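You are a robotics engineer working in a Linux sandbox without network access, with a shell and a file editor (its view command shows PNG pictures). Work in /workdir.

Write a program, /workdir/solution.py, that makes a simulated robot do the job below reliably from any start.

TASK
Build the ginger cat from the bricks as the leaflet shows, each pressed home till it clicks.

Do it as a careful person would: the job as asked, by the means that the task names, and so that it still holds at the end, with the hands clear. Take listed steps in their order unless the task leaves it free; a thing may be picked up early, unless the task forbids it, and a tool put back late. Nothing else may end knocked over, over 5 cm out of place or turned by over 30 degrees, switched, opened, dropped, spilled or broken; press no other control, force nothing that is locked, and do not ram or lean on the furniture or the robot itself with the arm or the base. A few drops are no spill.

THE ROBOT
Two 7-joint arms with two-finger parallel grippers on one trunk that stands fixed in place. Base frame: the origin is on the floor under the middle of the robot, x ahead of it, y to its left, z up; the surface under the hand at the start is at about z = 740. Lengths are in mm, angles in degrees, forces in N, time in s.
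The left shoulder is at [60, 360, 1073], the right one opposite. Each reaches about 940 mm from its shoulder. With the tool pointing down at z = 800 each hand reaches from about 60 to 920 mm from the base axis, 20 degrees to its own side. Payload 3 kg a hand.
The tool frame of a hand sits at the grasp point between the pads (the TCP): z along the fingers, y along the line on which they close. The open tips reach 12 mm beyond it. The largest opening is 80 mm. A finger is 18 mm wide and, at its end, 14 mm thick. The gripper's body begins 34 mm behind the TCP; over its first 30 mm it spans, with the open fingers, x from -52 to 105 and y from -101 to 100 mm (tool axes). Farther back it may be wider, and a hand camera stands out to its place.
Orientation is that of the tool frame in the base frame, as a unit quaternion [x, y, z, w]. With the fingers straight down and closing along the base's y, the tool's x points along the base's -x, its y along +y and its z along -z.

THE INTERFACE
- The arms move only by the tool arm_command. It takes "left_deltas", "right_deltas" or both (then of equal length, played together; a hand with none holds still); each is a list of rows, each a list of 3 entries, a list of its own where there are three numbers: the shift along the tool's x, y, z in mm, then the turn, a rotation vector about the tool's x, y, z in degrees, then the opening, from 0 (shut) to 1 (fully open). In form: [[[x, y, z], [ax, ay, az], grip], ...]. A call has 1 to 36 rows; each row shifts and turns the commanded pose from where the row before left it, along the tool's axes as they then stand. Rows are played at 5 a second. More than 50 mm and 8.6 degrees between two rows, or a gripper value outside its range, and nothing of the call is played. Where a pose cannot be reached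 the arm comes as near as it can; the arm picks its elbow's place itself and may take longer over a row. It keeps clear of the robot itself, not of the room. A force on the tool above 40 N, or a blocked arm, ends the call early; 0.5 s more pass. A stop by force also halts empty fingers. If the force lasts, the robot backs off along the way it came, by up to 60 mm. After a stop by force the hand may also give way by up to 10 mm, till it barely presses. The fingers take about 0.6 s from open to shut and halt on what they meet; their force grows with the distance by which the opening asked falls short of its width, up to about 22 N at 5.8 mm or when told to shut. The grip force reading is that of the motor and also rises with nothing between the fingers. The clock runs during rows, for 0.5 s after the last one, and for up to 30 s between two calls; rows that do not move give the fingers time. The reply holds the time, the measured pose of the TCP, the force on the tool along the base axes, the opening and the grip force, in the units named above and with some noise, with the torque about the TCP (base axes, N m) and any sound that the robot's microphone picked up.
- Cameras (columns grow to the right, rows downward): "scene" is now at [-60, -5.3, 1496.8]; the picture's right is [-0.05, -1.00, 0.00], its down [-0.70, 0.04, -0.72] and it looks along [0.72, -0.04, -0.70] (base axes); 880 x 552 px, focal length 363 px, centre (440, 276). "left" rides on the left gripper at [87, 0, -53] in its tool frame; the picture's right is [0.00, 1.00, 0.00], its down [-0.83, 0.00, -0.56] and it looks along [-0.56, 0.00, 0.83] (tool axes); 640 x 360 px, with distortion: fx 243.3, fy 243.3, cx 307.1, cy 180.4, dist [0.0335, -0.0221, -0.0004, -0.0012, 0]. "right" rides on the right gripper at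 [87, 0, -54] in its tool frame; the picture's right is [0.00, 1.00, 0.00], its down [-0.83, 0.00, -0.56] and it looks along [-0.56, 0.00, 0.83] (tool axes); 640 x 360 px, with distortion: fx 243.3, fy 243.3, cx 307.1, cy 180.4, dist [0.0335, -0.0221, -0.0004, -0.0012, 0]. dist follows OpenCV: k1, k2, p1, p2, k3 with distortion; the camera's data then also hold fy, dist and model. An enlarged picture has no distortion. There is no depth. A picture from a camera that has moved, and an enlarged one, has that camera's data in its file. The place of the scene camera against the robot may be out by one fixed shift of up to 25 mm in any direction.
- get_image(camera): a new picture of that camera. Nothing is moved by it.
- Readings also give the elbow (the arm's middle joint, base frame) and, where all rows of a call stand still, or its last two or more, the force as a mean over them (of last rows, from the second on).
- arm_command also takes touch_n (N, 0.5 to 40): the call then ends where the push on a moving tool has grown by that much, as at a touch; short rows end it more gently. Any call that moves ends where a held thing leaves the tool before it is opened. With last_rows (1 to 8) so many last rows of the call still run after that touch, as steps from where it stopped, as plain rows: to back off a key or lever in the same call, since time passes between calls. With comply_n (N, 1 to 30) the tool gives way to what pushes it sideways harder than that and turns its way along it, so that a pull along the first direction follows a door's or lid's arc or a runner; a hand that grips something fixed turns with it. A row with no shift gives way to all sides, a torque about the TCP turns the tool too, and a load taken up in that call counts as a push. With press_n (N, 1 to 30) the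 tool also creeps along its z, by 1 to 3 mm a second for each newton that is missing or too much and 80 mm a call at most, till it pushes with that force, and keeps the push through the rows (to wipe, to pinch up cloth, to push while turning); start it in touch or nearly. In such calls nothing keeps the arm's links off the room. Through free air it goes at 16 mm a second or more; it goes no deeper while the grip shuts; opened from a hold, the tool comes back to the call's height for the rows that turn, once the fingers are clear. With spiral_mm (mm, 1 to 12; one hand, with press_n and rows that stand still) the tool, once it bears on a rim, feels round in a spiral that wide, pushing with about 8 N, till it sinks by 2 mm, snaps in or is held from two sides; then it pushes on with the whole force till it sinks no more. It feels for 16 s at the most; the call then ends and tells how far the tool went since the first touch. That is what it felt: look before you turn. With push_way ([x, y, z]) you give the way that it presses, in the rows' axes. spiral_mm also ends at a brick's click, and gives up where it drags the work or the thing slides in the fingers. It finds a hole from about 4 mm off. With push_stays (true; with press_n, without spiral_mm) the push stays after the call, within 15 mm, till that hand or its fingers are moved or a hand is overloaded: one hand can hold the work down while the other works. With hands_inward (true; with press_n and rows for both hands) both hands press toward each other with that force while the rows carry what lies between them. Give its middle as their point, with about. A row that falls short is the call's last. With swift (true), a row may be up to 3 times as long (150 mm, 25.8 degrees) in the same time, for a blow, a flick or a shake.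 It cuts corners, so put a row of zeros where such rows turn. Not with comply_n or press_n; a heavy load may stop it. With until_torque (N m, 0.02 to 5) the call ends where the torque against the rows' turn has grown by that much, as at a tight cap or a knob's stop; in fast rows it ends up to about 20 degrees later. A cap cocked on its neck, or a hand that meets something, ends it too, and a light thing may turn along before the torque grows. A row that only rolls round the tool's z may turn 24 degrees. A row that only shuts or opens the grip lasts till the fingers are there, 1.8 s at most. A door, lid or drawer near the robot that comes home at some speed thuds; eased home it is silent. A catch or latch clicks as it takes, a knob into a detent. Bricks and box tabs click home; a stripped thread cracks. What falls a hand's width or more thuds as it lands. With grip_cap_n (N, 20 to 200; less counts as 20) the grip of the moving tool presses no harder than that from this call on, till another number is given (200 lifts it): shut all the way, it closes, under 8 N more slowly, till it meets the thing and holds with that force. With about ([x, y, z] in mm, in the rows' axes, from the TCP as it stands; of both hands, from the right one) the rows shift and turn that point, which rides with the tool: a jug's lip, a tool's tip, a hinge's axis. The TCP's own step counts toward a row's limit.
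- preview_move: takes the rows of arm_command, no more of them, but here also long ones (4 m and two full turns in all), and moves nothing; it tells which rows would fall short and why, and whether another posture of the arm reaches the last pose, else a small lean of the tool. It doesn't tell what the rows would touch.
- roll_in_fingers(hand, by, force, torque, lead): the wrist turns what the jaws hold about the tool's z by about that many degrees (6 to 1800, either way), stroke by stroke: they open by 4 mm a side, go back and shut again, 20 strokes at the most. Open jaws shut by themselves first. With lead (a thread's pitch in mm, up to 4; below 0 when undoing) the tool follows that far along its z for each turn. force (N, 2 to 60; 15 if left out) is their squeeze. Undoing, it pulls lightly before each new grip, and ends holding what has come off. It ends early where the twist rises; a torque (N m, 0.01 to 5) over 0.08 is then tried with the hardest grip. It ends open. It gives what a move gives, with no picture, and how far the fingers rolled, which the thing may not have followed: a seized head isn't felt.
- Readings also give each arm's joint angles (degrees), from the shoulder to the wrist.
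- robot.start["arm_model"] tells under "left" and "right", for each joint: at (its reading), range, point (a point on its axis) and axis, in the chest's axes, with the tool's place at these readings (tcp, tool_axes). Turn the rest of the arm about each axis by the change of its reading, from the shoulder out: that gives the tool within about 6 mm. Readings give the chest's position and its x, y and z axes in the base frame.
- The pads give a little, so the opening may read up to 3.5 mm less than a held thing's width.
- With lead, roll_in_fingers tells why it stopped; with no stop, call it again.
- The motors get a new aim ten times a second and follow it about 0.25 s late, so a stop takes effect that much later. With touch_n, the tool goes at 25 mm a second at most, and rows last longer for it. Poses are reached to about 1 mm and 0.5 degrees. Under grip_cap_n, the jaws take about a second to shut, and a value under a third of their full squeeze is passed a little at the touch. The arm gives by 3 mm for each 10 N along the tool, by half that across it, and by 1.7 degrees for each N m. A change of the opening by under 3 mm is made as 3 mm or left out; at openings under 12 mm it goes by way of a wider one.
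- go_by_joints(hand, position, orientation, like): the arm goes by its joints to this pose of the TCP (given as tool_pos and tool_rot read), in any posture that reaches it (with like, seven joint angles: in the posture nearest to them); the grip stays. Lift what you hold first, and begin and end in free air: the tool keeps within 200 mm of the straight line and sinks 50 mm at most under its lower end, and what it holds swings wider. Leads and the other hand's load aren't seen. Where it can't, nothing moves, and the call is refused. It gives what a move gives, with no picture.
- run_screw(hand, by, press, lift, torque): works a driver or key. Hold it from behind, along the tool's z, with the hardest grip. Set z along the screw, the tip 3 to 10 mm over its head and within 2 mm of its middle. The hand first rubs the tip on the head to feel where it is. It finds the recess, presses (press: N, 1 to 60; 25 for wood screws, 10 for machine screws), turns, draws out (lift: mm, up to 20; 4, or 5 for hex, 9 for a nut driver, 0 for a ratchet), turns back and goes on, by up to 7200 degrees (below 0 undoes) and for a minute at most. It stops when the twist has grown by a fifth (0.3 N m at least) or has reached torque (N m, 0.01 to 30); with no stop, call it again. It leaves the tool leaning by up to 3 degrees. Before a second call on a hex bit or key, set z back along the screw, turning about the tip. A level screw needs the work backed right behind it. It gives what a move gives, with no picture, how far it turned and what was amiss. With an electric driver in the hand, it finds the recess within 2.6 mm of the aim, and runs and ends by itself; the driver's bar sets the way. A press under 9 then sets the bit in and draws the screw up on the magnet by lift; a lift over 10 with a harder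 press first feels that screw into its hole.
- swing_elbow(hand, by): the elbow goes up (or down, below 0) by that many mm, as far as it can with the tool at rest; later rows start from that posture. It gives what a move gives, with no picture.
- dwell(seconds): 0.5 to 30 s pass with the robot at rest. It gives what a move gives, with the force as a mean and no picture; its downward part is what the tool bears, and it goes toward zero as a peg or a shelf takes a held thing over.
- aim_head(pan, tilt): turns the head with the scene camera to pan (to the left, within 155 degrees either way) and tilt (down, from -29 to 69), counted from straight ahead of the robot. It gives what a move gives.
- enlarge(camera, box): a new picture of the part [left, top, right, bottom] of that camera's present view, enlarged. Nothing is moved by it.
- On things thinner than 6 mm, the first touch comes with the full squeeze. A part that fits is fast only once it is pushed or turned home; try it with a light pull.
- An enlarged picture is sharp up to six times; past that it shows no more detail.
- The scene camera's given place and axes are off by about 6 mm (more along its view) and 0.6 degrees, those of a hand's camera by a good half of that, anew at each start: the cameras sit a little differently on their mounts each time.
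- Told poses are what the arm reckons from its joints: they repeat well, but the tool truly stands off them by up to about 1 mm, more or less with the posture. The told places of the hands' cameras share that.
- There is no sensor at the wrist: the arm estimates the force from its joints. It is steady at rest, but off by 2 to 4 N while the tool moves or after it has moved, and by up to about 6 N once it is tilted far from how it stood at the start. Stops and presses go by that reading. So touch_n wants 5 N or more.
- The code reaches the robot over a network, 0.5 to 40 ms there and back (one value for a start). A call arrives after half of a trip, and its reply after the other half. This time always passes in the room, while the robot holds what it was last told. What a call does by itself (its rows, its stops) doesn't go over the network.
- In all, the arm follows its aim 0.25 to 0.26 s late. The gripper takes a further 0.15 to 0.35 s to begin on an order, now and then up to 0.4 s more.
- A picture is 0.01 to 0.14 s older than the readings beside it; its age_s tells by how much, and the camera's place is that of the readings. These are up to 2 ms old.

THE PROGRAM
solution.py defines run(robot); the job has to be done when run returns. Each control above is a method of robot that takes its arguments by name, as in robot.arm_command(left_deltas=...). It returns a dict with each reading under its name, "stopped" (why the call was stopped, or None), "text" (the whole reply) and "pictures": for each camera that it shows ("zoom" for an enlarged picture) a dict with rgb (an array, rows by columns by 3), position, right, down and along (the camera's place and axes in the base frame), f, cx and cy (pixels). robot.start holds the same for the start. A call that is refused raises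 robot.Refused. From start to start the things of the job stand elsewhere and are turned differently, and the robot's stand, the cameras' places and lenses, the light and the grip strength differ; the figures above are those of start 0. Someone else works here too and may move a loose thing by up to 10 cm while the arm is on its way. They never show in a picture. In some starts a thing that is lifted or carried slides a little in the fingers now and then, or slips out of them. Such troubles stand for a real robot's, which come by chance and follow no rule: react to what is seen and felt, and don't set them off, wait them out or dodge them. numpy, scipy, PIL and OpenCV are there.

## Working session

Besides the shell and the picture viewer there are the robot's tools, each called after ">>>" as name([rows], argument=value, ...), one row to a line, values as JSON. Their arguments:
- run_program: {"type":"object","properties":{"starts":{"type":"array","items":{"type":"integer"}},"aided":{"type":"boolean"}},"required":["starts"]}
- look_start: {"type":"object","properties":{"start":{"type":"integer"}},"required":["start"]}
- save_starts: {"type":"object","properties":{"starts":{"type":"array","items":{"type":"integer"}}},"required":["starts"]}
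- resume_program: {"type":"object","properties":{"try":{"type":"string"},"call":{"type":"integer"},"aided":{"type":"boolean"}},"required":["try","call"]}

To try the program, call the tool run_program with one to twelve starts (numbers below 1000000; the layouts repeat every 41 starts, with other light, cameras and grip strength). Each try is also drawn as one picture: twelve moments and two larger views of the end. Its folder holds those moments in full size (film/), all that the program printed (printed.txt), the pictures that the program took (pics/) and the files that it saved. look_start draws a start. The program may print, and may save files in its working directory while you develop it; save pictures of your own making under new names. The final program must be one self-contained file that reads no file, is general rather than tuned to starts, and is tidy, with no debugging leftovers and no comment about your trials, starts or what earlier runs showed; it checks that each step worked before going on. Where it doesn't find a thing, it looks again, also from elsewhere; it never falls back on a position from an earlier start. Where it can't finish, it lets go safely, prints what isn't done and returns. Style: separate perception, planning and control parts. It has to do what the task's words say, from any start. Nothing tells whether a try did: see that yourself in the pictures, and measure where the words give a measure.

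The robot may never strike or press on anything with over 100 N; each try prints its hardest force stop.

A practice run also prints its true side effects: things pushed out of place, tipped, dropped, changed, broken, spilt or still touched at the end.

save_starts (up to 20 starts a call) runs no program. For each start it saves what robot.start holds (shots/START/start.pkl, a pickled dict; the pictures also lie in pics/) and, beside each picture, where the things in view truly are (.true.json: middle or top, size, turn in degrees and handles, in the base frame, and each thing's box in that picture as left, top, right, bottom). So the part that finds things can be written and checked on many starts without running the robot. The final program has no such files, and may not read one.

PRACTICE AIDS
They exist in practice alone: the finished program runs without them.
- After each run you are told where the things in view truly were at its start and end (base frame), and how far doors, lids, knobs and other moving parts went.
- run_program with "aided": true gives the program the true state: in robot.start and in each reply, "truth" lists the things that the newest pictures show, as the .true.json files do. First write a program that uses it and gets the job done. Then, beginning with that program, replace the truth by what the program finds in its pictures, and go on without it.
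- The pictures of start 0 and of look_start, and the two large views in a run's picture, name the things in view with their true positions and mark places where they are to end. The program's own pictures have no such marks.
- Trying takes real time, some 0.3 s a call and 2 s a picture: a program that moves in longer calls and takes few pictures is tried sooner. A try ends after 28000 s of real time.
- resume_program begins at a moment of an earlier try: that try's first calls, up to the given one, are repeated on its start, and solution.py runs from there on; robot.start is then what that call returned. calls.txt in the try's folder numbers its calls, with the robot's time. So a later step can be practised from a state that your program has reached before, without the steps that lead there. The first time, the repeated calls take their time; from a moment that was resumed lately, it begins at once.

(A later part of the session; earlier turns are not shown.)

```bash
cd /workdir && wc -l src/*.py && cat dev/build.sh && cat src/a_head.py src/b_geometry.py
```

```text
   14 src/a_head.py
  290 src/b_geometry.py
  271 src/c_fit.py
  212 src/d_detect.py
   32 src/e_calib.py
  130 src/f_sight.py
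  177 src/g_plan.py
   62 src/h_control.py
  205 src/i_job.py
 1393 total
#!/bin/bash
cd /workdir; cat src/*.py > dev/lib.py
if [ "$1" = final ]; then cp dev/lib.py solution.py; else cat dev/lib.py dev/tail.py $1 > solution.py; fi
python3 -c "import sys; sys.path.insert(0,'/workdir'); import solution"
"""Builds the leaflet's ginger cat on the green base plate.

Parts of this file: geometry and the leaflet's model, perception, planning, control, the job.
Lengths are in mm, angles in degrees, forces in N. Poses are 4 x 4 matrices in the base frame.
"""
import itertools
from dataclasses import dataclass, replace
from functools import lru_cache

import cv2
import numpy as np
from scipy.optimize import least_squares
from scipy.spatial import ConvexHull
from scipy.spatial.transform import Rotation


# ======================================================================================
# Geometry
# ======================================================================================

def shift(x=0.0, y=0.0, z=0.0):
    pose = np.eye(4)
    pose[:3, 3] = x, y, z
    return pose


def turn(x=0.0, y=0.0, z=0.0):
    """The turn by a rotation vector."""
    pose = np.eye(4)
    pose[:3, :3] = Rotation.from_rotvec([x, y, z], degrees=True).as_matrix()
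    return pose


def from_vector(six):
    return shift(*six[:3]) @ turn(*six[3:])


def to_vector(pose):
    return np.r_[pose[:3, 3], Rotation.from_matrix(pose[:3, :3]).as_rotvec(degrees=True)]


def level_pose(x, y, z, yaw):
    return shift(x, y, z) @ turn(z=yaw)


def inverse(pose):
    return np.linalg.inv(pose)


def apply(pose, points):
    return np.asarray(points, float) @ pose[:3, :3].T + pose[:3, 3]


def yaw_of(pose):
    return np.degrees(np.arctan2(pose[1, 0], pose[0, 0]))


def wrap(angle, period=360.0):
    return (angle + period / 2) % period - period / 2


def gap(first, second):
    """The level distance between two poses."""
    return float(np.linalg.norm(first[:2, 3] - second[:2, 3]))


def box(xs, ys, zs):
    return np.array(list(itertools.product(xs, ys, zs)), float)


class Solid:
    """A convex body, given by its corners."""

    def __init__(self, corners, planes=None):
        self.corners = np.asarray(corners, float)
        if planes is None:
            planes = np.unique(ConvexHull(self.corners).equations.round(6), axis=0)
        self.planes = planes

    def moved(self, pose):
        return Solid(apply(pose, self.corners), self.planes @ inverse(pose))

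    def heights(self, points):
        """How far each point lies outside each face."""
        return points @ self.planes[:, :3].T + self.planes[:, 3]

    def distance(self, points):
        """A lower bound of each point's distance from the body; below 0 inside it."""
        return self.heights(points).max(axis=-1)

    def hides(self, points, eye, skin=0.15):
        """Which points have this body between them and the eye."""
        start = self.heights(points) + skin
        rate = self.heights(eye) + skin - start
        crossing = -start / np.where(np.abs(rate) < 1e-9, 1e-9, rate)
        enters = np.where(rate < 0, crossing, 0.0).max(axis=1)
        leaves = np.where(rate >= 0, crossing, 1.0).min(axis=1)
        return np.maximum(enters, 0.0) < np.minimum(leaves, 1.0)

    def edges(self):
        """Each edge as its two ends and the normals of its two faces."""
        on_face = np.abs(self.heights(self.corners)) < 1e-3
        for i, j in itertools.combinations(range(len(self.corners)), 2):
            faces = np.flatnonzero(on_face[i] & on_face[j])
            if len(faces) == 2:
                yield self.corners[i], self.corners[j], *self.planes[faces, :3]


# ======================================================================================
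# The bricks and the leaflet's model
# ======================================================================================

TABLE_Z = 740.0
PITCH = 16.0
PLAY = 0.1
BRICK = 19.2
FLAT = 6.4
STUD_HEIGHT = 4.2
STUD_RADIUS = 4.6
HOLE_RADIUS = 2.87
SLOPE_LIP = 6.7


@dataclass(frozen=True)
class Kind:
    """A sort of piece. Its frame lies in the middle of its underside, x along the cat."""
    colour: str
    form: str
    columns: int
    rows: int = 2

    def __str__(self):
        return "{} {}x{} {}".format(self.colour, *sorted((self.rows, self.columns)), self.form)

    @property
    def height(self):
        return BRICK if self.form in ("brick", "slope") else FLAT

    @property
    def half(self):
        return np.array([self.columns, self.rows]) * PITCH / 2 - PLAY

    @property
    def period(self):
        """The smallest turn after which the piece looks the same."""
        return 360 if self.form == "slope" else 90 if self.columns == self.rows else 180

    @property
    @lru_cache(maxsize=None)
    def body(self):
        x, y = self.half
        if self.form != "slope":
            return Solid(box((-x, x), (-y, y), (0, self.height)))
        side = [(-x, 0), (x, 0), (x, SLOPE_LIP), (0, BRICK), (-x, BRICK)]
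        return Solid([(along, across, up) for along, up in side for across in (-y, y)])

    @property
    @lru_cache(maxsize=None)
    def bounds(self):
        """The box round the piece and its studs."""
        x, y = self.half
        return Solid(box((-x, x), (-y, y), (0, self.height + (self.form != "tile") * STUD_HEIGHT)))

    @property
    def studs(self):
        """The foot of each stud."""
        columns = {"tile": 0, "slope": 1}.get(self.form, self.columns)
        xs = (np.arange(columns) - (self.columns - 1) / 2) * PITCH
        ys = (np.arange(self.rows) - (self.rows - 1) / 2) * PITCH
        return box(xs, ys, [self.height]).reshape(-1, 3)


BASE = Kind("green", "plate", 10, 6)


@dataclass(frozen=True)
class Step:
    """One piece of the leaflet: its first column on the base, and how high it stands on it.

    grip_at: where along it the fingers take it, over the studs that it goes on and off its neighbour.
    beside: on which side along the cat it has a neighbour by then.
    """
    number: int
    kind: Kind
    column: int
    bricks_below: int
    flats_below: int = 0
    yaw: int = 0
    grip_at: float = 0.0
    beside: int = 0

    @property
    def seat(self):
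        """The piece's pose in the frame of the base."""
        along = (self.column + (self.kind.columns - BASE.columns) / 2) * PITCH
        up = self.bricks_below * BRICK + (1 + self.flats_below) * FLAT
        return level_pose(along, 0, up, self.yaw)


STEPS = (
    Step(2, Kind("white", "brick", 2), 2, 0),
    Step(2, Kind("white", "brick", 2), 6, 0),
    Step(3, Kind("orange", "brick", 2), 2, 1),
    Step(3, Kind("orange", "brick", 2), 6, 1),
    Step(4, Kind("orange", "brick", 6), 2, 2),
    Step(5, Kind("white", "brick", 2), 6, 3),
    Step(5, Kind("brown", "brick", 2), 4, 3, beside=1),
    Step(5, Kind("orange", "brick", 3), 1, 3, grip_at=8, beside=1),
    Step(6, Kind("red", "plate", 2), 6, 4),
    Step(6, Kind("orange", "tile", 2), 3, 4),
    Step(7, Kind("white", "brick", 4), 5, 4, 1),
    Step(7, Kind("brown", "brick", 1), 1, 4),
    Step(8, Kind("orange", "brick", 2), 6, 5, 1),
    Step(8, Kind("orange", "brick", 1), 1, 5),
    Step(9, Kind("green", "brick", 1), 5, 5, 1, grip_at=-3.5, beside=1),
    Step(9, Kind("green", "brick", 1), 8, 5, 1, grip_at=3.5, beside=-1),
    Step(9, Kind("white", "brick", 1), 1, 6),
    Step(10, Kind("orange", "plate", 4), 5, 6, 1),
    Step(11, Kind("orange", "slope", 2), 5, 6, 2),
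    Step(11, Kind("orange", "slope", 2), 7, 6, 2, yaw=180, beside=-1),
)
KINDS = tuple(dict.fromkeys(step.kind for step in STEPS))


def cat_parts(count):
    """The base and the first so many pieces, each as its kind and its pose on the base."""
    return [(BASE, np.eye(4))] + [(step.kind, step.seat) for step in STEPS[:count]]


# The leaflet is an A3 sheet on a stand. Its frame lies in the middle of its foot, x to the back.
SHEET = turn(y=28)
SHEET_SIZE = ((-211, 211), (0, 300))
SHEET_PLAN_VIEW = ((-179, -63), (10, 79))
LEAFLET_STAND = Solid(np.vstack([apply(SHEET, box([-4], (-216, 216), (-3, 305))),
                                 box([200], (-216, 216), (-1, 270))]))


# ======================================================================================
# The robot's shape and reach
# ======================================================================================

SHOULDER = {"left": np.array([60, 360, 1073.0]), "right": np.array([60, -360, 1073.0])}
OUTWARD = {"left": 1, "right": -1}
ARM_LENGTH = 719.0
WRIST_BACK, WRIST_ASIDE = 207.0, 88.0
DOWN = turn(y=180)
TIP = 12.4
WIDEST = 80.0

# Balls round the gripper's body, its connector, its camera and the wrist: x, y, z, radius.
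HAND_BALLS = np.array(
    [(0, y, -53, 25) for y in range(-84, 85, 14)] + [(0, y, -85, 36) for y in range(-72, 73, 24)]
    + [(-40, y, z, 24) for y in (-5, 5) for z in (-56, -72)] + [(90, 0, -67, 29), (55, 0, -80, 18)]
    + [(0, 0, -140, 55), (0, 0, -200, 55), (0, -70, -135, 32)], float)


@lru_cache(maxsize=None)
def finger_solids(opening):
    """The two fingers in the tool frame, each as its padded end and its slanting shank."""
    solids = []
    for side in (-1, 1):
        def across(*ys):
            return side * (opening / 2 + np.array(ys))
        solids.append(Solid(box((-9, 9), across(0, 15), (-6, TIP))))
        solids.append(Solid(np.vstack([box((-9, 9), across(9, 15), [-6]),
                                       box((-10.5, 10.5), across(11, 26), (-23, -34))])))
    return solids


def tool_pose(position, yaw, lean=(0, 0)):
    """The fingers down, turned by yaw about the upright, then leant by a level rotation vector."""
    return shift(*position) @ turn(*lean) @ turn(z=yaw) @ DOWN


def tool_numbers(pose, side):
    """Position, yaw and lean of a tool pose; the yaw lies within the turn that this wrist makes."""
    axis = np.cross([0, 0, -1], pose[:3, 2])
    size = np.linalg.norm(axis)
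    lean = axis[:2] / max(size, 1e-9) * np.degrees(np.arctan2(size, -pose[2, 2]))
    middle = -54 * OUTWARD[side]
    return np.r_[pose[:3, 3], middle + wrap(yaw_of(turn(*-lean) @ pose @ DOWN) - middle), lean]


def tool_path(start, goal, side, shares):
    """Poses on the way between two tool poses."""
    first, last = tool_numbers(start, side), tool_numbers(goal, side)
    steps = [first + share * (last - first) for share in shares]
    return [tool_pose(step[:3], step[3], step[4:]) for step in steps]


def wrist_of(pose, side):
    foot = pose[:3, 3] - WRIST_BACK * pose[:3, 2]
    aside = SHOULDER[side] - foot
    aside -= (aside @ pose[:3, 2]) * pose[:3, 2]
    return foot + WRIST_ASIDE * aside / np.linalg.norm(aside)


def reach_left(pose, side):
    """How much farther the arm could stretch at this pose; below 0 if it cannot take it."""
    out = pose[:2, 3] - SHOULDER[side][:2]
    twist = (np.degrees(np.arctan2(out[1], out[0])) - tool_numbers(pose, side)[3]) * OUTWARD[side]
    if not -105 < twist < 197:
        return -np.inf
    return ARM_LENGTH - np.linalg.norm(wrist_of(pose, side) - SHOULDER[side])
```

```bash
cd /workdir && cat src/c_fit.py src/e_calib.py
```

```text
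# ======================================================================================
# Perception: pictures and the fitting of edge models
# ======================================================================================

BODY_EDGE, STUD_RIM, STUD_HOLE = range(3)


class View:
    """A picture without distortion, with its camera and what is known to block its sight."""

    def __init__(self, picture, correction):
        self.rgb = np.asarray(picture["rgb"], np.float32)
        self.size = np.array(self.rgb.shape[1::-1])
        self.f = float(picture["f"])
        self.centre = np.array([picture["cx"], picture["cy"]], float) - PIXEL_SHIFT
        self.told = camera_pose(picture)
        self.pose = self.told @ correction
        self.tool = None
        self.blockers = []
        self.tensor, self.directions = self._edge_maps()

    def _edge_maps(self):
        """The colour gradient's tensor, and the edges as vectors of twice their angle."""
        smooth = cv2.GaussianBlur(self.rgb, (0, 0), 0.9)
        dx = cv2.Sobel(smooth, cv2.CV_32F, 1, 0, scale=1 / 8)
        dy = cv2.Sobel(smooth, cv2.CV_32F, 0, 1, scale=1 / 8)
        tensor = np.stack([(dx * dx).sum(2), (dx * dy).sum(2), (dy * dy).sum(2)], axis=2)
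        light = cv2.GaussianBlur(self.rgb.max(axis=2), (0, 0), 12) + 40
        tensor /= (light * light)[..., None]
        doubled = np.stack([tensor[..., 0] - tensor[..., 2], 2 * tensor[..., 1]], axis=2)
        strength = np.sqrt(np.linalg.norm(doubled, axis=2, keepdims=True)) + 1e-9
        return tensor, doubled / (strength * (strength + EDGE_CONTRAST))

    @property
    def eye(self):
        return self.pose[:3, 3]

    def project(self, points):
        local = (np.asarray(points) - self.eye) @ self.pose[:3, :3]
        return self.centre + self.f * local[..., :2] / np.maximum(local[..., 2:], 1.0)

    def on_level(self, pixels, z):
        """Where the rays through these pixels meet the level z."""
        flat = (np.asarray(pixels, float) - self.centre) / self.f
        rays = np.concatenate([flat, np.ones_like(flat[..., :1])], axis=-1) @ self.pose[:3, :3].T
        return self.eye + rays * (z - self.eye[2]) / np.minimum(rays[..., 2:], -1e-3)

    def scale(self, point):
        """Pixels for each mm at this point."""
        return self.f / max((point - self.eye) @ self.pose[:3, 2], 1.0)

    def shows(self, points, border=2):
        pixels = self.project(points)
        shown = np.all((pixels > border) & (pixels < self.size - 1 - border), axis=1)
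        for solid in self.blockers:
            shown &= ~solid.hides(points, self.eye)
        return shown

    def outline(self, corners):
        return cv2.convexHull(self.project(corners).clip(-9999, 9999).astype(np.float32))[:, 0]

    def mask(self, corner_sets, grow=0):
        """The pixels that these convex bodies cover."""
        mask = np.zeros(self.rgb.shape[:2], np.uint8)
        for corners in corner_sets:
            fill(mask, self.outline(corners))
        return widen(mask, grow) > 0


PIXEL_SHIFT = 0.5
EDGE_CONTRAST = 0.012


def camera_pose(picture):
    pose = shift(*picture["position"])
    axes = np.column_stack([picture[name] for name in ("right", "down", "along")])
    pose[:3, :3] = Rotation.from_matrix(axes).as_matrix()
    return pose


def fill(mask, polygon):
    cv2.fillConvexPoly(mask, np.round(polygon * 16).astype(np.int32), 1, shift=4)


def widen(mask, pixels):
    """Grows a mask by so many pixels, or shrinks it if they are below 0."""
    radius = int(round(abs(pixels)))
    disc = cv2.getStructuringElement(cv2.MORPH_ELLIPSE, (2 * radius + 1,) * 2)
    return (cv2.dilate if pixels > 0 else cv2.erode)(mask.astype(np.uint8), disc)


def sample(image, pixels):
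    """The image between its pixels; pixels has the shape (n, m, 2)."""
    return cv2.remap(image, pixels.astype(np.float32), None, cv2.INTER_LINEAR)


class Model:
    """The edges of bodies and studs that move as one, as points with their tangents."""

    def __init__(self, solids, studs=()):
        self.solids, self.studs = solids, np.reshape(studs, (-1, 3))
        rows = [row for solid in self.solids for row in self._body_rows(solid)]
        rows += [row for stud in self.studs for row in self._stud_rows(stud)]
        table = np.array(rows)
        self.points, self.tangents = table[:, 0:3], table[:, 3:6]
        self.faces, self.sort = table[:, 6:12].reshape(-1, 2, 3), table[:, 12]
        tops = self.points[self.sort == STUD_RIM]
        self.corners = np.vstack([solid.corners for solid in self.solids] + [tops])
        self.middle = (self.corners.min(axis=0) + self.corners.max(axis=0)) / 2

    @staticmethod
    def _body_rows(solid, spacing=2.0):
        for start, end, first, second in solid.edges():
            length = np.linalg.norm(end - start)
            count = max(int(length / spacing), 2)
            for share in (np.arange(count) + 0.5) / count:
                point = start + share * (end - start)
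                yield [*point, *(end - start) / length, *first, *second, BODY_EDGE]

    @staticmethod
    def _stud_rows(foot, count=12):
        for angle in (np.arange(count) + 0.5) * 2 * np.pi / count:
            out = np.array([np.cos(angle), np.sin(angle), 0])
            for radius, sort in ((STUD_RADIUS, STUD_RIM), (HOLE_RADIUS, STUD_HOLE)):
                point = foot + radius * out + [0, 0, STUD_HEIGHT]
                yield [*point, -out[1], out[0], 0, 0, 0, 1, 0, 0, 1, sort]

    def facing(self, eye):
        """The indices of the edge points that the model does not hide from this eye."""
        rays = eye - self.points
        rays /= np.linalg.norm(rays, axis=1, keepdims=True)
        index = np.flatnonzero((np.einsum("nfk,nk->nf", self.faces, rays) > 0.02).any(axis=1))
        for solid in self.solids:
            index = index[~solid.hides(self.points[index], eye)]
        body = index[self.sort[index] == BODY_EDGE]
        points, rays = self.points[body, None], rays[body, None]
        rise = self.studs[:, 2] + STUD_HEIGHT * 0.8 - points[..., 2]
        passing = points[..., :2] + rays[..., :2] * (rise / np.maximum(rays[..., 2], 0.05))[..., None]
        near = np.linalg.norm(passing - self.studs[:, :2], axis=2) < STUD_RADIUS + 0.5
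        return np.setdiff1d(index, body[(near & (rise > 0)).any(axis=1)])


@lru_cache(maxsize=None)
def piece_model(kind):
    return Model([kind.body], kind.studs)


@lru_cache(maxsize=None)
def cat_model(count):
    """The base with the first so many pieces on it."""
    parts = cat_parts(count)
    return Model([kind.body.moved(seat) for kind, seat in parts],
                 np.vstack([apply(seat, kind.studs) for kind, seat in parts]))


@lru_cache(maxsize=None)
def leaflet_model():
    """The sheet's outline and that of the green view from above on it."""
    return Model([Solid(box(depths, *sides)).moved(SHEET)
                  for depths, sides in (((0, 0.4), SHEET_SIZE), ((-0.4, 0), SHEET_PLAN_VIEW))])


@dataclass
class Fit:
    """A model's pose, how well the picture bears its edges out, and the share of them in view."""
    pose: np.ndarray
    support: float
    shown: float


class EdgeFitter:
    """Moves a model till its edges lie on those of a picture.

    Moves are six numbers: shifts along and turns about the model's own axes, at its middle.
    """

    def __init__(self, view, model, pose):
        self.view, self.model, self.pose = view, model, pose
        self.pick_edges()

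    def pick_edges(self):
        facing = self.model.facing(apply(inverse(self.pose), self.view.eye))
        self.index = facing[self.view.shows(apply(self.pose, self.model.points[facing]))]
        self.shown = len(self.index) / max(len(facing), 1)

    def moved(self, move):
        return self.pose @ shift(*self.model.middle) @ from_vector(move) @ shift(*-self.model.middle)

    def layout(self, stride=1):
        """The edge points in the picture, their normals, and their travel for each move."""
        index = self.index[::stride]
        points = self.model.points[index]
        pixels = self.view.project(apply(self.pose, points))
        along = self.view.project(apply(self.pose, points + 0.1 * self.model.tangents[index])) - pixels
        normals = along[:, ::-1] * [1, -1] / (np.linalg.norm(along, axis=1, keepdims=True) + 1e-9)
        travel = [self.view.project(apply(self.moved(move), points)) - pixels for move in np.eye(6) * 0.1]
        return pixels, normals, np.stack(travel, axis=2) / 0.1

    @staticmethod
    def agreement(directions, pixels, normals):
        """How well the picture's edges agree with the model's, for each set of pixels."""
        doubled = np.column_stack([normals[:, 0] ** 2 - normals[:, 1] ** 2, 2 * normals.prod(axis=1)])
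        return np.einsum("mnk,nk->mn", sample(directions, pixels), doubled)

    def search(self, spans, step=0.8):
        """Tries a grid of moves within these spans and takes the best."""
        if len(self.index) < 12:
            return self
        pixels, normals, travel = self.layout(stride=2 * (len(self.index) // 700) + 1)
        radius = np.linalg.norm(self.model.corners - self.model.middle, axis=1).max()
        steps = [step] * 3 + [1.5 * np.degrees(step / radius)] * 3
        axes = [np.arange(-round(span / size), round(span / size) + 1) * size for span, size in zip(spans, steps)]
        moves = np.array(list(itertools.product(*axes)), np.float32)
        blur = 0.4 * step * self.view.scale(self.pose[:3, 3])
        directions = cv2.GaussianBlur(self.view.directions, (0, 0), blur)
        rates = travel.reshape(-1, 6).T.astype(np.float32)
        scores = [self.agreement(directions, pixels + (chunk @ rates).reshape(len(chunk), -1, 2), normals).mean(1)
                  for chunk in np.array_split(moves, len(moves) // 1000 + 1)]
        self.pose = self.moved(moves[np.argmax(np.concatenate(scores))])
        self.pick_edges()
        return self

    def offsets(self, pixels, normals, reach):
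        """How far along its normal each point finds an edge, and how clear that edge is."""
        along = np.linspace(-1.5, 1.5, 25) * reach
        tensor = sample(self.view.tensor, pixels[:, None] + along[:, None] * normals[:, None])
        nx, ny = normals[:, :1], normals[:, 1:]
        profile = np.sqrt(np.maximum(
            nx * nx * tensor[..., 0] + 2 * nx * ny * tensor[..., 1] + ny * ny * tensor[..., 2], 0))
        profile = cv2.GaussianBlur(profile, (7, 1), 0.4 / (along[1] - along[0]))
        left, middle, right = profile[:, :-2], profile[:, 1:-1], profile[:, 2:]
        clear = middle / (middle + 2 * EDGE_CONTRAST) * ((middle >= left) & (middle > right))
        best = np.argmax(clear * np.exp(-(along[1:-1] / reach) ** 2), axis=1)
        at = np.arange(len(best)), best
        bend = np.maximum(2 * middle[at] - left[at] - right[at], 1e-9)
        fine = np.clip((right[at] - left[at]) / (2 * bend), -0.5, 0.5)
        return along[best + 1] + fine * (along[1] - along[0]), clear[at] ** 2

    def refine(self, freedom, reaches=(1.0, 0.8, 0.6, 0.5, 0.4, 0.4)):
        """Least squares on the nearest edges. freedom: how far each move may be off beforehand."""
        stiffness = np.diag(1 / np.maximum(freedom, 1e-4) ** 2)
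        total = np.zeros(6)
        scale = self.view.scale(self.pose[:3, 3])
        for reach in reaches if len(self.index) >= 12 else ():
            reach = max(reach * scale, 1.3)
            pixels, normals, travel = self.layout()
            offsets, clear = self.offsets(pixels, normals, reach)
            rates = np.einsum("nk,nkm->nm", normals, travel)
            move = np.zeros(6)
            for _ in range(4):
                weights = clear / (1 + ((offsets - rates @ move) / (0.4 * reach)) ** 2) ** 2
                move = np.linalg.solve((rates.T * weights) @ rates + stiffness,
                                       (rates.T * weights) @ offsets - stiffness @ total)
            total += move
            self.pose = self.moved(move)
        return self

    def result(self):
        if len(self.index) < 12:
            return Fit(self.pose, 0.0, self.shown)
        pixels, normals, _ = self.layout()
        agreement = self.agreement(self.view.directions, pixels[None], normals)[0]
        body = self.model.sort[self.index] == BODY_EDGE
        support = np.mean([agreement[group].mean() for group in (body, ~body) if group.sum() >= 6])
        return Fit(self.pose, float(support), self.shown)


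ON_TABLE = (9, 9, 0, 0, 0, 9)
UNBOUND = (9, 9, 9, 9, 9, 9)


# ======================================================================================
# Perception: the cameras' true places
# ======================================================================================

def solve_camera(sightings, doubt, base, base_doubt):
    """A camera's correction, the base's pose and the misfit, from where the base seemed to be.

    sightings: pairs of the camera's told pose and the base's pose in the camera's frame.
    doubt: how far the camera's place (mm) and axes (degrees) may be off.
    base, base_doubt: where the base is thought to be, and how far that may be off.
    """
    marks = box((-80, 80), (-48, 48), [FLAT])
    spreads = np.r_[np.repeat(doubt, 3), base_doubt, base_doubt, min(base_doubt, 1.0), base_doubt]

    def unpack(values):
        placed = level_pose(*base[:2, 3] + values[6:8], TABLE_Z + values[8], yaw_of(base) + values[9])
        return from_vector(values[:6]), placed

    def misfit(values):
        correction, placed = unpack(values)
        errors = [apply(told @ correction @ seen, marks) - apply(placed, marks) for told, seen in sightings]
        return np.r_[np.ravel(errors) / 0.5, values / spreads]

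    solution = least_squares(misfit, np.zeros(10))
    return *unpack(solution.x), 0.5 * np.sqrt(np.mean(solution.fun[:-10] ** 2))


def facing_like(pose, reference):
    """The bare base looks the same when turned half round; this picks the nearer of the two."""
    return pose if abs(wrap(yaw_of(pose) - yaw_of(reference))) < 90 else pose @ turn(z=180)
```

```bash
cd /workdir && cat src/f_sight.py src/h_control.py src/i_job.py
```

```text
# ======================================================================================
# Perception: what is known of the table, and the looks that keep it up to date
# ======================================================================================

class Trouble(Exception):
    """Something is not as expected; the table has to be looked at again."""


class Table:
    """The base with the pieces built so far, the loose pieces and the leaflet."""

    def __init__(self):
        self.base = None
        self.built = 0
        self.pieces = []
        self.leaflet = None

    def cat(self, count=None):
        parts = cat_parts(self.built if count is None else count)
        return [kind.bounds.moved(self.base @ seat) for kind, seat in parts]

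    def fixtures(self, count=None):
        return self.cat(count) + ([] if self.leaflet is None else [LEAFLET_STAND.moved(self.leaflet)])

    def obstacles(self, without=None, count=None):
        return self.fixtures(count) + [piece.bounds for piece in self.pieces if piece is not without]

    def note(self, seen):
        """Takes in pieces that were just seen; they replace what was thought to lie there."""
        for piece in seen:
            self.pieces = [old for old in self.pieces if not piece.overlaps(old)] + [piece]


class Sight:
    """Takes pictures and reads the table's state from them."""

    def __init__(self, robot, arms, table):
        self.robot, self.arms, self.table = robot, arms, table
        self.first = robot.start["pictures"]
        self.corrections = {name: np.eye(4) for name in self.first}
        self.mounts = {side: inverse(arm.pose) @ camera_pose(self.first[side]) for side, arm in arms.items()}

    def pixels(self, name, points):
        """Where a camera's whole picture would show these points now."""
        first = self.first[name]
        told = self.arms[name].pose @ self.mounts[name] if name in self.arms else camera_pose(first)
        local = apply(inverse(told @ self.corrections[name]), points)
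        return [first["cx"], first["cy"]] + first["f"] * local[:, :2] / np.maximum(local[:, 2:], 20)

    def enlarge(self, name, pixels):
        """A view of the part of a camera's picture that holds these pixels."""
        size = np.array(self.first[name]["rgb"].shape[1::-1])
        low, high = pixels.min(axis=0).clip(0, size), pixels.max(axis=0).clip(0, size)
        span = size * max(np.max((high - low) / size), 1 / 5)
        corner = np.clip((low + high - span) / 2, 0, size - span)
        reply = self.robot.enlarge(camera=name, box=[int(round(edge)) for edge in (*corner, *corner + span)])
        view = View(reply["pictures"]["zoom"], self.corrections[name])
        if name in self.arms:
            view.tool = view.told @ inverse(self.mounts[name])
            view.blockers = [solid.moved(view.tool) for solid in finger_solids(self.arms[name].gap)]
        return view

    def look(self, name, pose, corners):
        return self.enlarge(name, self.pixels(name, apply(pose, corners)))

    def overview(self):
        ahead = box((520, 1080), (-420, 280), (TABLE_Z, TABLE_Z + 120))
        return self.look("scene", np.eye(4), ahead)

    def sight_base(self, name, margin, height_doubt):
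        """The camera's told pose and the bare base as this camera sees it, for solve_camera."""
        x, y = BASE.half + margin
        view = self.look(name, self.table.base, box((-x, x), (-y, y), [0]))
        fit = find_base(view, 0, height_doubt)
        return fit and (view.told, inverse(view.pose) @ facing_like(fit.pose, self.table.base))

    def survey(self):
        """Finds the leaflet and all loose pieces with the scene camera; the arms are out of the way."""
        leaflet = find_leaflet(self.overview())
        if leaflet:
            self.table.leaflet = leaflet.pose
        pixels = self.pixels("scene", box((520, 1010), (-600, 450), [TABLE_Z]))
        low, high, size = pixels.min(axis=0), pixels.max(axis=0), np.array([205, 128])
        counts = np.ceil((high - low - size) / (size - (50, 35))).clip(min=0).astype(int) + 1
        self.table.pieces = []
        for corner in itertools.product(*map(np.linspace, low, high - size, counts)):
            self.read_pieces(self.enlarge("scene", np.array([corner, corner + size])))

    def read_pieces(self, view):
        seen = find_pieces(view, [solid.corners for solid in self.table.fixtures()])
        self.table.note(seen)
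        return seen

    def look_at_piece(self, side, piece):
        """The piece as the hand's camera finds it now, near where it was, or None."""
        view = self.look(side, shift(*piece.pose[:3, 3]), box(*[np.array([-1, 1]) * (piece.radius + 35)] * 2, [0]))
        self.table.pieces.remove(piece)
        alike = [seen for seen in self.read_pieces(view) if seen.kind == piece.kind]
        return min(alike, key=lambda seen: gap(seen.pose, piece.pose), default=None)

    def read_hold(self, view, kind, hold):
        """The pose of a held piece in the tool frame; between the pads it can only slide and swing."""
        fitter = EdgeFitter(view, piece_model(kind), view.tool @ hold)
        across = np.abs(hold[1, :3]) > 0.7
        fitter.search(np.r_[np.where(across, 1.6, 4.8), np.where(across, 6, 0)])
        fit = fitter.refine(np.r_[np.where(across, 1.0, 3.0), np.where(across, 3.0, 0.7)]).result()
        return Fit(inverse(view.tool) @ fit.pose, fit.support, fit.shown)

    def look_in_hand(self, side, kind, hold):
        view = self.look(side, self.arms[side].pose @ hold, kind.bounds.corners * 1.35 - [0, 0, 4])
        return self.read_hold(view, kind, hold)

    def look_at_seat(self, step, hold):
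        """Finds the held piece and the cat under it in one picture. Gives the hold."""
        table, tool = self.table, self.arms["right"].pose
        near = np.vstack([apply(tool @ hold, step.kind.bounds.corners),
                          apply(table.base @ step.seat, box((-24, 60), (-45, 45), [0]))])
        view = self.look("right", np.eye(4), near)
        fingers = view.blockers
        view.blockers = fingers + table.cat()
        held = self.read_hold(view, step.kind, hold)
        view.blockers = fingers + [step.kind.bounds.moved(view.tool @ held.pose)]
        cat = EdgeFitter(view, cat_model(table.built), table.base).search((5, 5, 0, 0, 0, 2))
        cat = cat.refine((9, 9, 1.0, 0.3, 0.3, 9)).result()
        if held.support < 0.45 or cat.support < 0.5:
            raise Trouble("the piece or the cat is not where it should be")
        table.base = cat.pose
        return held.pose


# ======================================================================================
# Control
# ======================================================================================

class Arm:
    """One arm: its readings, the pose that it was last told to take, and its moves."""

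    def __init__(self, robot, side):
        self.robot, self.side = robot, side
        self.read(robot.start)
        self.aim = self.pose
        self.opening = min(self.gap, WIDEST)

    def read(self, reply):
        self.pose = shift(*reply[self.side + "_tool_pos"])
        self.pose[:3, :3] = Rotation.from_quat(reply[self.side + "_tool_rot"]).as_matrix()
        self.force = np.array(reply.get(self.side + "_mean force", reply[self.side + "_force"]))
        self.gap = reply[self.side + "_opening"]
        self.stopped = reply.get("stopped")
        self.heard = str(reply.get("heard") or "")

    def play(self, poses, **options):
        """Plays a row for each pose. False if the arm was stopped on the way."""
        for first in range(0, len(poses), 36):
            rows = []
            for pose in poses[first:first + 36]:
                change = to_vector(inverse(self.aim) @ pose)
                rows.append([change[:3].tolist(), change[3:].tolist(), self.opening / WIDEST])
                self.aim = pose
            self.read(self.robot.arm_command(**{self.side + "_deltas": rows}, **options))
            if self.stopped:
                self.aim = self.pose
                return False
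        return True

    def glide(self, goals, stride=40.0, **options):
        """Goes through these poses, each leg begun and ended gently."""
        poses, start = [], self.aim
        for goal in goals:
            change = tool_numbers(goal, self.side) - tool_numbers(start, self.side)
            count = max(np.linalg.norm(change[:3]) / stride, (abs(change[3]) + np.linalg.norm(change[4:])) / 8)
            if count > 1e-3:
                speeds = np.ones(int(np.ceil(count)) + 1)
                speeds[[0, -1]] = 0.5
                poses += tool_path(start, goal, self.side, np.cumsum(speeds) / speeds.sum())
            start = goal
        return self.play(poses + [start], **options)

    def settle(self, goal, within=0.25, tries=5):
        """Creeps to a pose in free air by its readings, against the joints' friction."""
        self.glide([goal], stride=5)
        for _ in range(tries):
            error = to_vector(inverse(self.pose) @ goal)
            if np.linalg.norm(error[:2]) < within and abs(error[2]) < 2 * within and np.abs(error[3:]).max() < 0.35:
                break
            self.play([self.aim @ from_vector(0.8 * error)] * 2)

    def grip(self, opening):
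        self.opening = opening
        self.play([self.aim] * 3)


# ======================================================================================
# The job
# ======================================================================================

TOUCH = 9.0


class Builder:
    """Carries out the leaflet's steps, and checks each of them."""

    def __init__(self, robot):
        self.table = Table()
        self.arms = {side: Arm(robot, side) for side in SHOULDER}
        self.sight = Sight(robot, self.arms, self.table)
        self.planner = Planner(self.table)

    # ---- moving about

    def travel(self, side, goal, kind=None, hold=None):
        arm = self.arms[side]
        load = None if kind is None else moved_balls(hold, piece_balls(kind))
        way = self.planner.way(side, arm.aim, goal, round(max(arm.opening, arm.gap)), load)
        if not arm.glide(way, stride=40 if kind is None else 30):
            raise Trouble("the {} arm was stopped: {}".format(side, arm.stopped))

    def park(self, side):
        arm, rest = self.arms[side], tool_pose((470, 520 * OUTWARD[side], TABLE_Z + 260), 0)
        if gap(arm.aim, rest) < 5:
            return
        if self.table.base is None:
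            arm.glide([rest])
        else:
            self.travel(side, rest)

    def use(self, side):
        """An arm, with the other one out of its way."""
        self.park("left" if side == "right" else "right")
        return self.arms[side]

    # ---- getting one's bearings

    def calibrate_hand(self, side, stands, base_doubt):
        """Finds a hand camera's true place by looking at the bare base from several stands."""
        self.use(side)
        sightings = []
        for offset, yaw, pitch in stands:
            self.travel(side, tool_pose(self.table.base[:3, 3] + offset, yaw) @ turn(y=pitch))
            sighting = self.sight.sight_base(side, 12 if sightings else 40, 10)
            if sighting:
                sightings.append(sighting)
                correction, base, misfit = solve_camera(sightings, (3.5, 0.4), self.table.base, base_doubt)
                if side == "right":
                    self.table.base, self.sight.corrections[side] = base, correction
        if len(sightings) < 3 or misfit > 0.8:
            raise Trouble("the base was not seen alike from all stands")
        self.sight.corrections[side] = correction

    def get_bearings(self):
        table, sight = self.table, self.sight
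        for side in self.arms:
            self.park(side)
        view = sight.overview()
        base, leaflet = find_base(view, 0, 30), find_leaflet(view)
        if not base or not leaflet:
            raise Trouble("the base or the leaflet is not in sight")
        rough = view.on_level(view.project(base.pose[:3, 3]), TABLE_Z)
        table.base = facing_like(level_pose(*rough, yaw_of(base.pose)), turn(z=-90))
        table.leaflet = shift(x=-25) @ leaflet.pose
        self.calibrate_hand("right", [((-60, 0, 130), 0, 0), ((-50, 0, 115), 0, 25), ((-50, 0, 115), -50, 0),
                                      ((-40, -20, 115), 90, 20), ((-50, -20, 115), 150, 0)], 50)
        self.calibrate_hand("left", [((-110, 110, 130), yaw, 0) for yaw in (0, -50, -110)], 1.5)
        self.park("left")
        sighting = sight.sight_base("scene", 60, 30)
        if not sighting:
            raise Trouble("the scene camera does not see the base")
        sight.corrections["scene"] = solve_camera([sighting], (15, 0.6), table.base, 0.1)[0]
        sight.survey()
        self.planner.mark_out_spots()

    # ---- taking and setting down

    def come_over(self, piece, grasp):
        """Brings the hand over a piece, and gives the piece as it lies now."""
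        arm = self.use(grasp.side)
        arm.opening = grasp.opening
        self.travel(grasp.side, grasp.tool @ shift(z=-APPROACH))
        seen = self.sight.look_at_piece(grasp.side, piece)
        if seen is None:
            raise Trouble("the {} is no longer there".format(piece.kind))
        return seen

    def take(self, piece, grasp):
        """Takes a piece that the hand is over, and gives its hold as measured."""
        arm = self.arms[grasp.side]
        arm.opening = grasp.opening
        self.travel(grasp.side, grasp.tool @ shift(z=-40))
        if not arm.glide([grasp.tool], stride=5, touch_n=TOUCH):
            arm.glide([grasp.tool @ shift(z=-APPROACH)])
            raise Trouble("the fingers met something by the {}".format(piece.kind))
        arm.settle(grasp.tool, within=0.5, tries=2)
        arm.grip(0)
        if abs(arm.gap - grasp.width + 1) > 3:
            arm.grip(grasp.opening)
            arm.glide([grasp.tool @ shift(z=-APPROACH)])
            raise Trouble("the fingers missed the {}".format(piece.kind))
        self.table.pieces.remove(piece)
        arm.glide([shift(z=36) @ grasp.tool], stride=15)
        held = self.sight.look_in_hand(grasp.side, piece.kind, grasp.hold)
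        if held.support < 0.45:
            raise Trouble("the {} is not in the fingers".format(piece.kind))
        return held.pose

    def set_down(self, side, kind, hold, goal, opening):
        arm = self.arms[side]
        self.travel(side, shift(z=36) @ goal @ inverse(hold), kind, hold)
        hold = self.sight.look_in_hand(side, kind, hold).pose
        arm.glide([shift(z=0.3) @ goal @ inverse(hold)], stride=5, touch_n=TOUCH)
        arm.grip(opening)
        self.table.note([Piece(kind, goal)])
        arm.glide([arm.aim @ shift(z=-APPROACH)], stride=20)

    def carry(self, piece, index):
        plan = self.planner.carry(piece, index)
        if plan is None:
            raise Trouble("no way to take the {}".format(piece.kind))
        piece = self.come_over(piece, plan.grasp)
        plan = self.planner.carry(piece, index)
        if plan is None:
            raise Trouble("no way to take the {}".format(piece.kind))
        self.use(plan.grasp.side)
        hold = self.take(piece, plan.grasp)
        self.set_down(plan.grasp.side, piece.kind, hold, plan.goal, plan.grasp.opening)

    # ---- building

    def over_seat(self, step, hold, rise, aside=0.0):
        return self.table.base @ shift(-aside * step.beside, 0, rise) @ step.seat @ inverse(hold)

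    def line_up(self, step, hold):
        arm = self.arms["right"]
        self.travel("right", self.over_seat(step, hold, 40, 3), step.kind, hold)
        hold = self.sight.look_at_seat(step, hold)
        if not arm.glide([self.over_seat(step, hold, rise, 2) for rise in (30, 9)], stride=5, touch_n=TOUCH):
            raise Trouble("the piece met something over its place")
        hold = self.sight.look_at_seat(step, hold)
        arm.settle(self.over_seat(step, hold, 5.5))
        return hold

    def press(self, step, hold):
        arm = self.arms["right"]
        start, depth, clicked = arm.aim, 0.0, False
        for deeper in (8.5, 11, 13.5, 16):
            depths = np.linspace(depth, deeper, int(deeper - depth) + 1)[1:]
            arm.play([shift(z=-down) @ start for down in (*depths, deeper, deeper)])
            depth, clicked = deeper, "click" in arm.heard
            if clicked or arm.force[2] > 30:
                break
        arm.glide([shift(z=-5.8) @ start], stride=3)
        return clicked

    def add(self, piece, index):
        step, arm = STEPS[index], self.arms["right"]
        piece = self.come_over(piece, self.planner.direct(piece, index))
        grasp = self.planner.direct(piece, index)
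        if grasp is None:
            return
        hold = self.line_up(step, self.take(piece, grasp))
        clicked = self.press(step, hold)
        arm.grip(grasp.width + 10)
        arm.glide([shift(z=45) @ arm.aim], stride=15)
        if not clicked:
            raise Trouble("no click")
        self.table.built += 1

    def advance(self):
        index = self.table.built
        pieces = [piece for piece in self.table.pieces if piece.kind == STEPS[index].kind]
        if not pieces:
            raise Trouble("no {} is in sight".format(STEPS[index].kind))
        ready = [piece for piece in pieces if self.planner.direct(piece, index)]
        if ready:
            self.add(min(ready, key=lambda piece: gap(piece.pose, self.table.base)), index)
        else:
            self.carry(min(pieces, key=lambda piece: piece.pose[0, 3]), index)

    def build(self):
        self.get_bearings()
        troubles = 0
        while self.table.built < len(STEPS) and troubles < 3:
            try:
                self.advance()
            except Trouble as trouble:
                troubles += 1
                if self.arms["right"].opening == 0 or "click" in str(trouble):
                    raise
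                for side in self.arms:
                    self.park(side)
                self.sight.survey()
        self.park("right")


def run(robot):
    Builder(robot).build()
```

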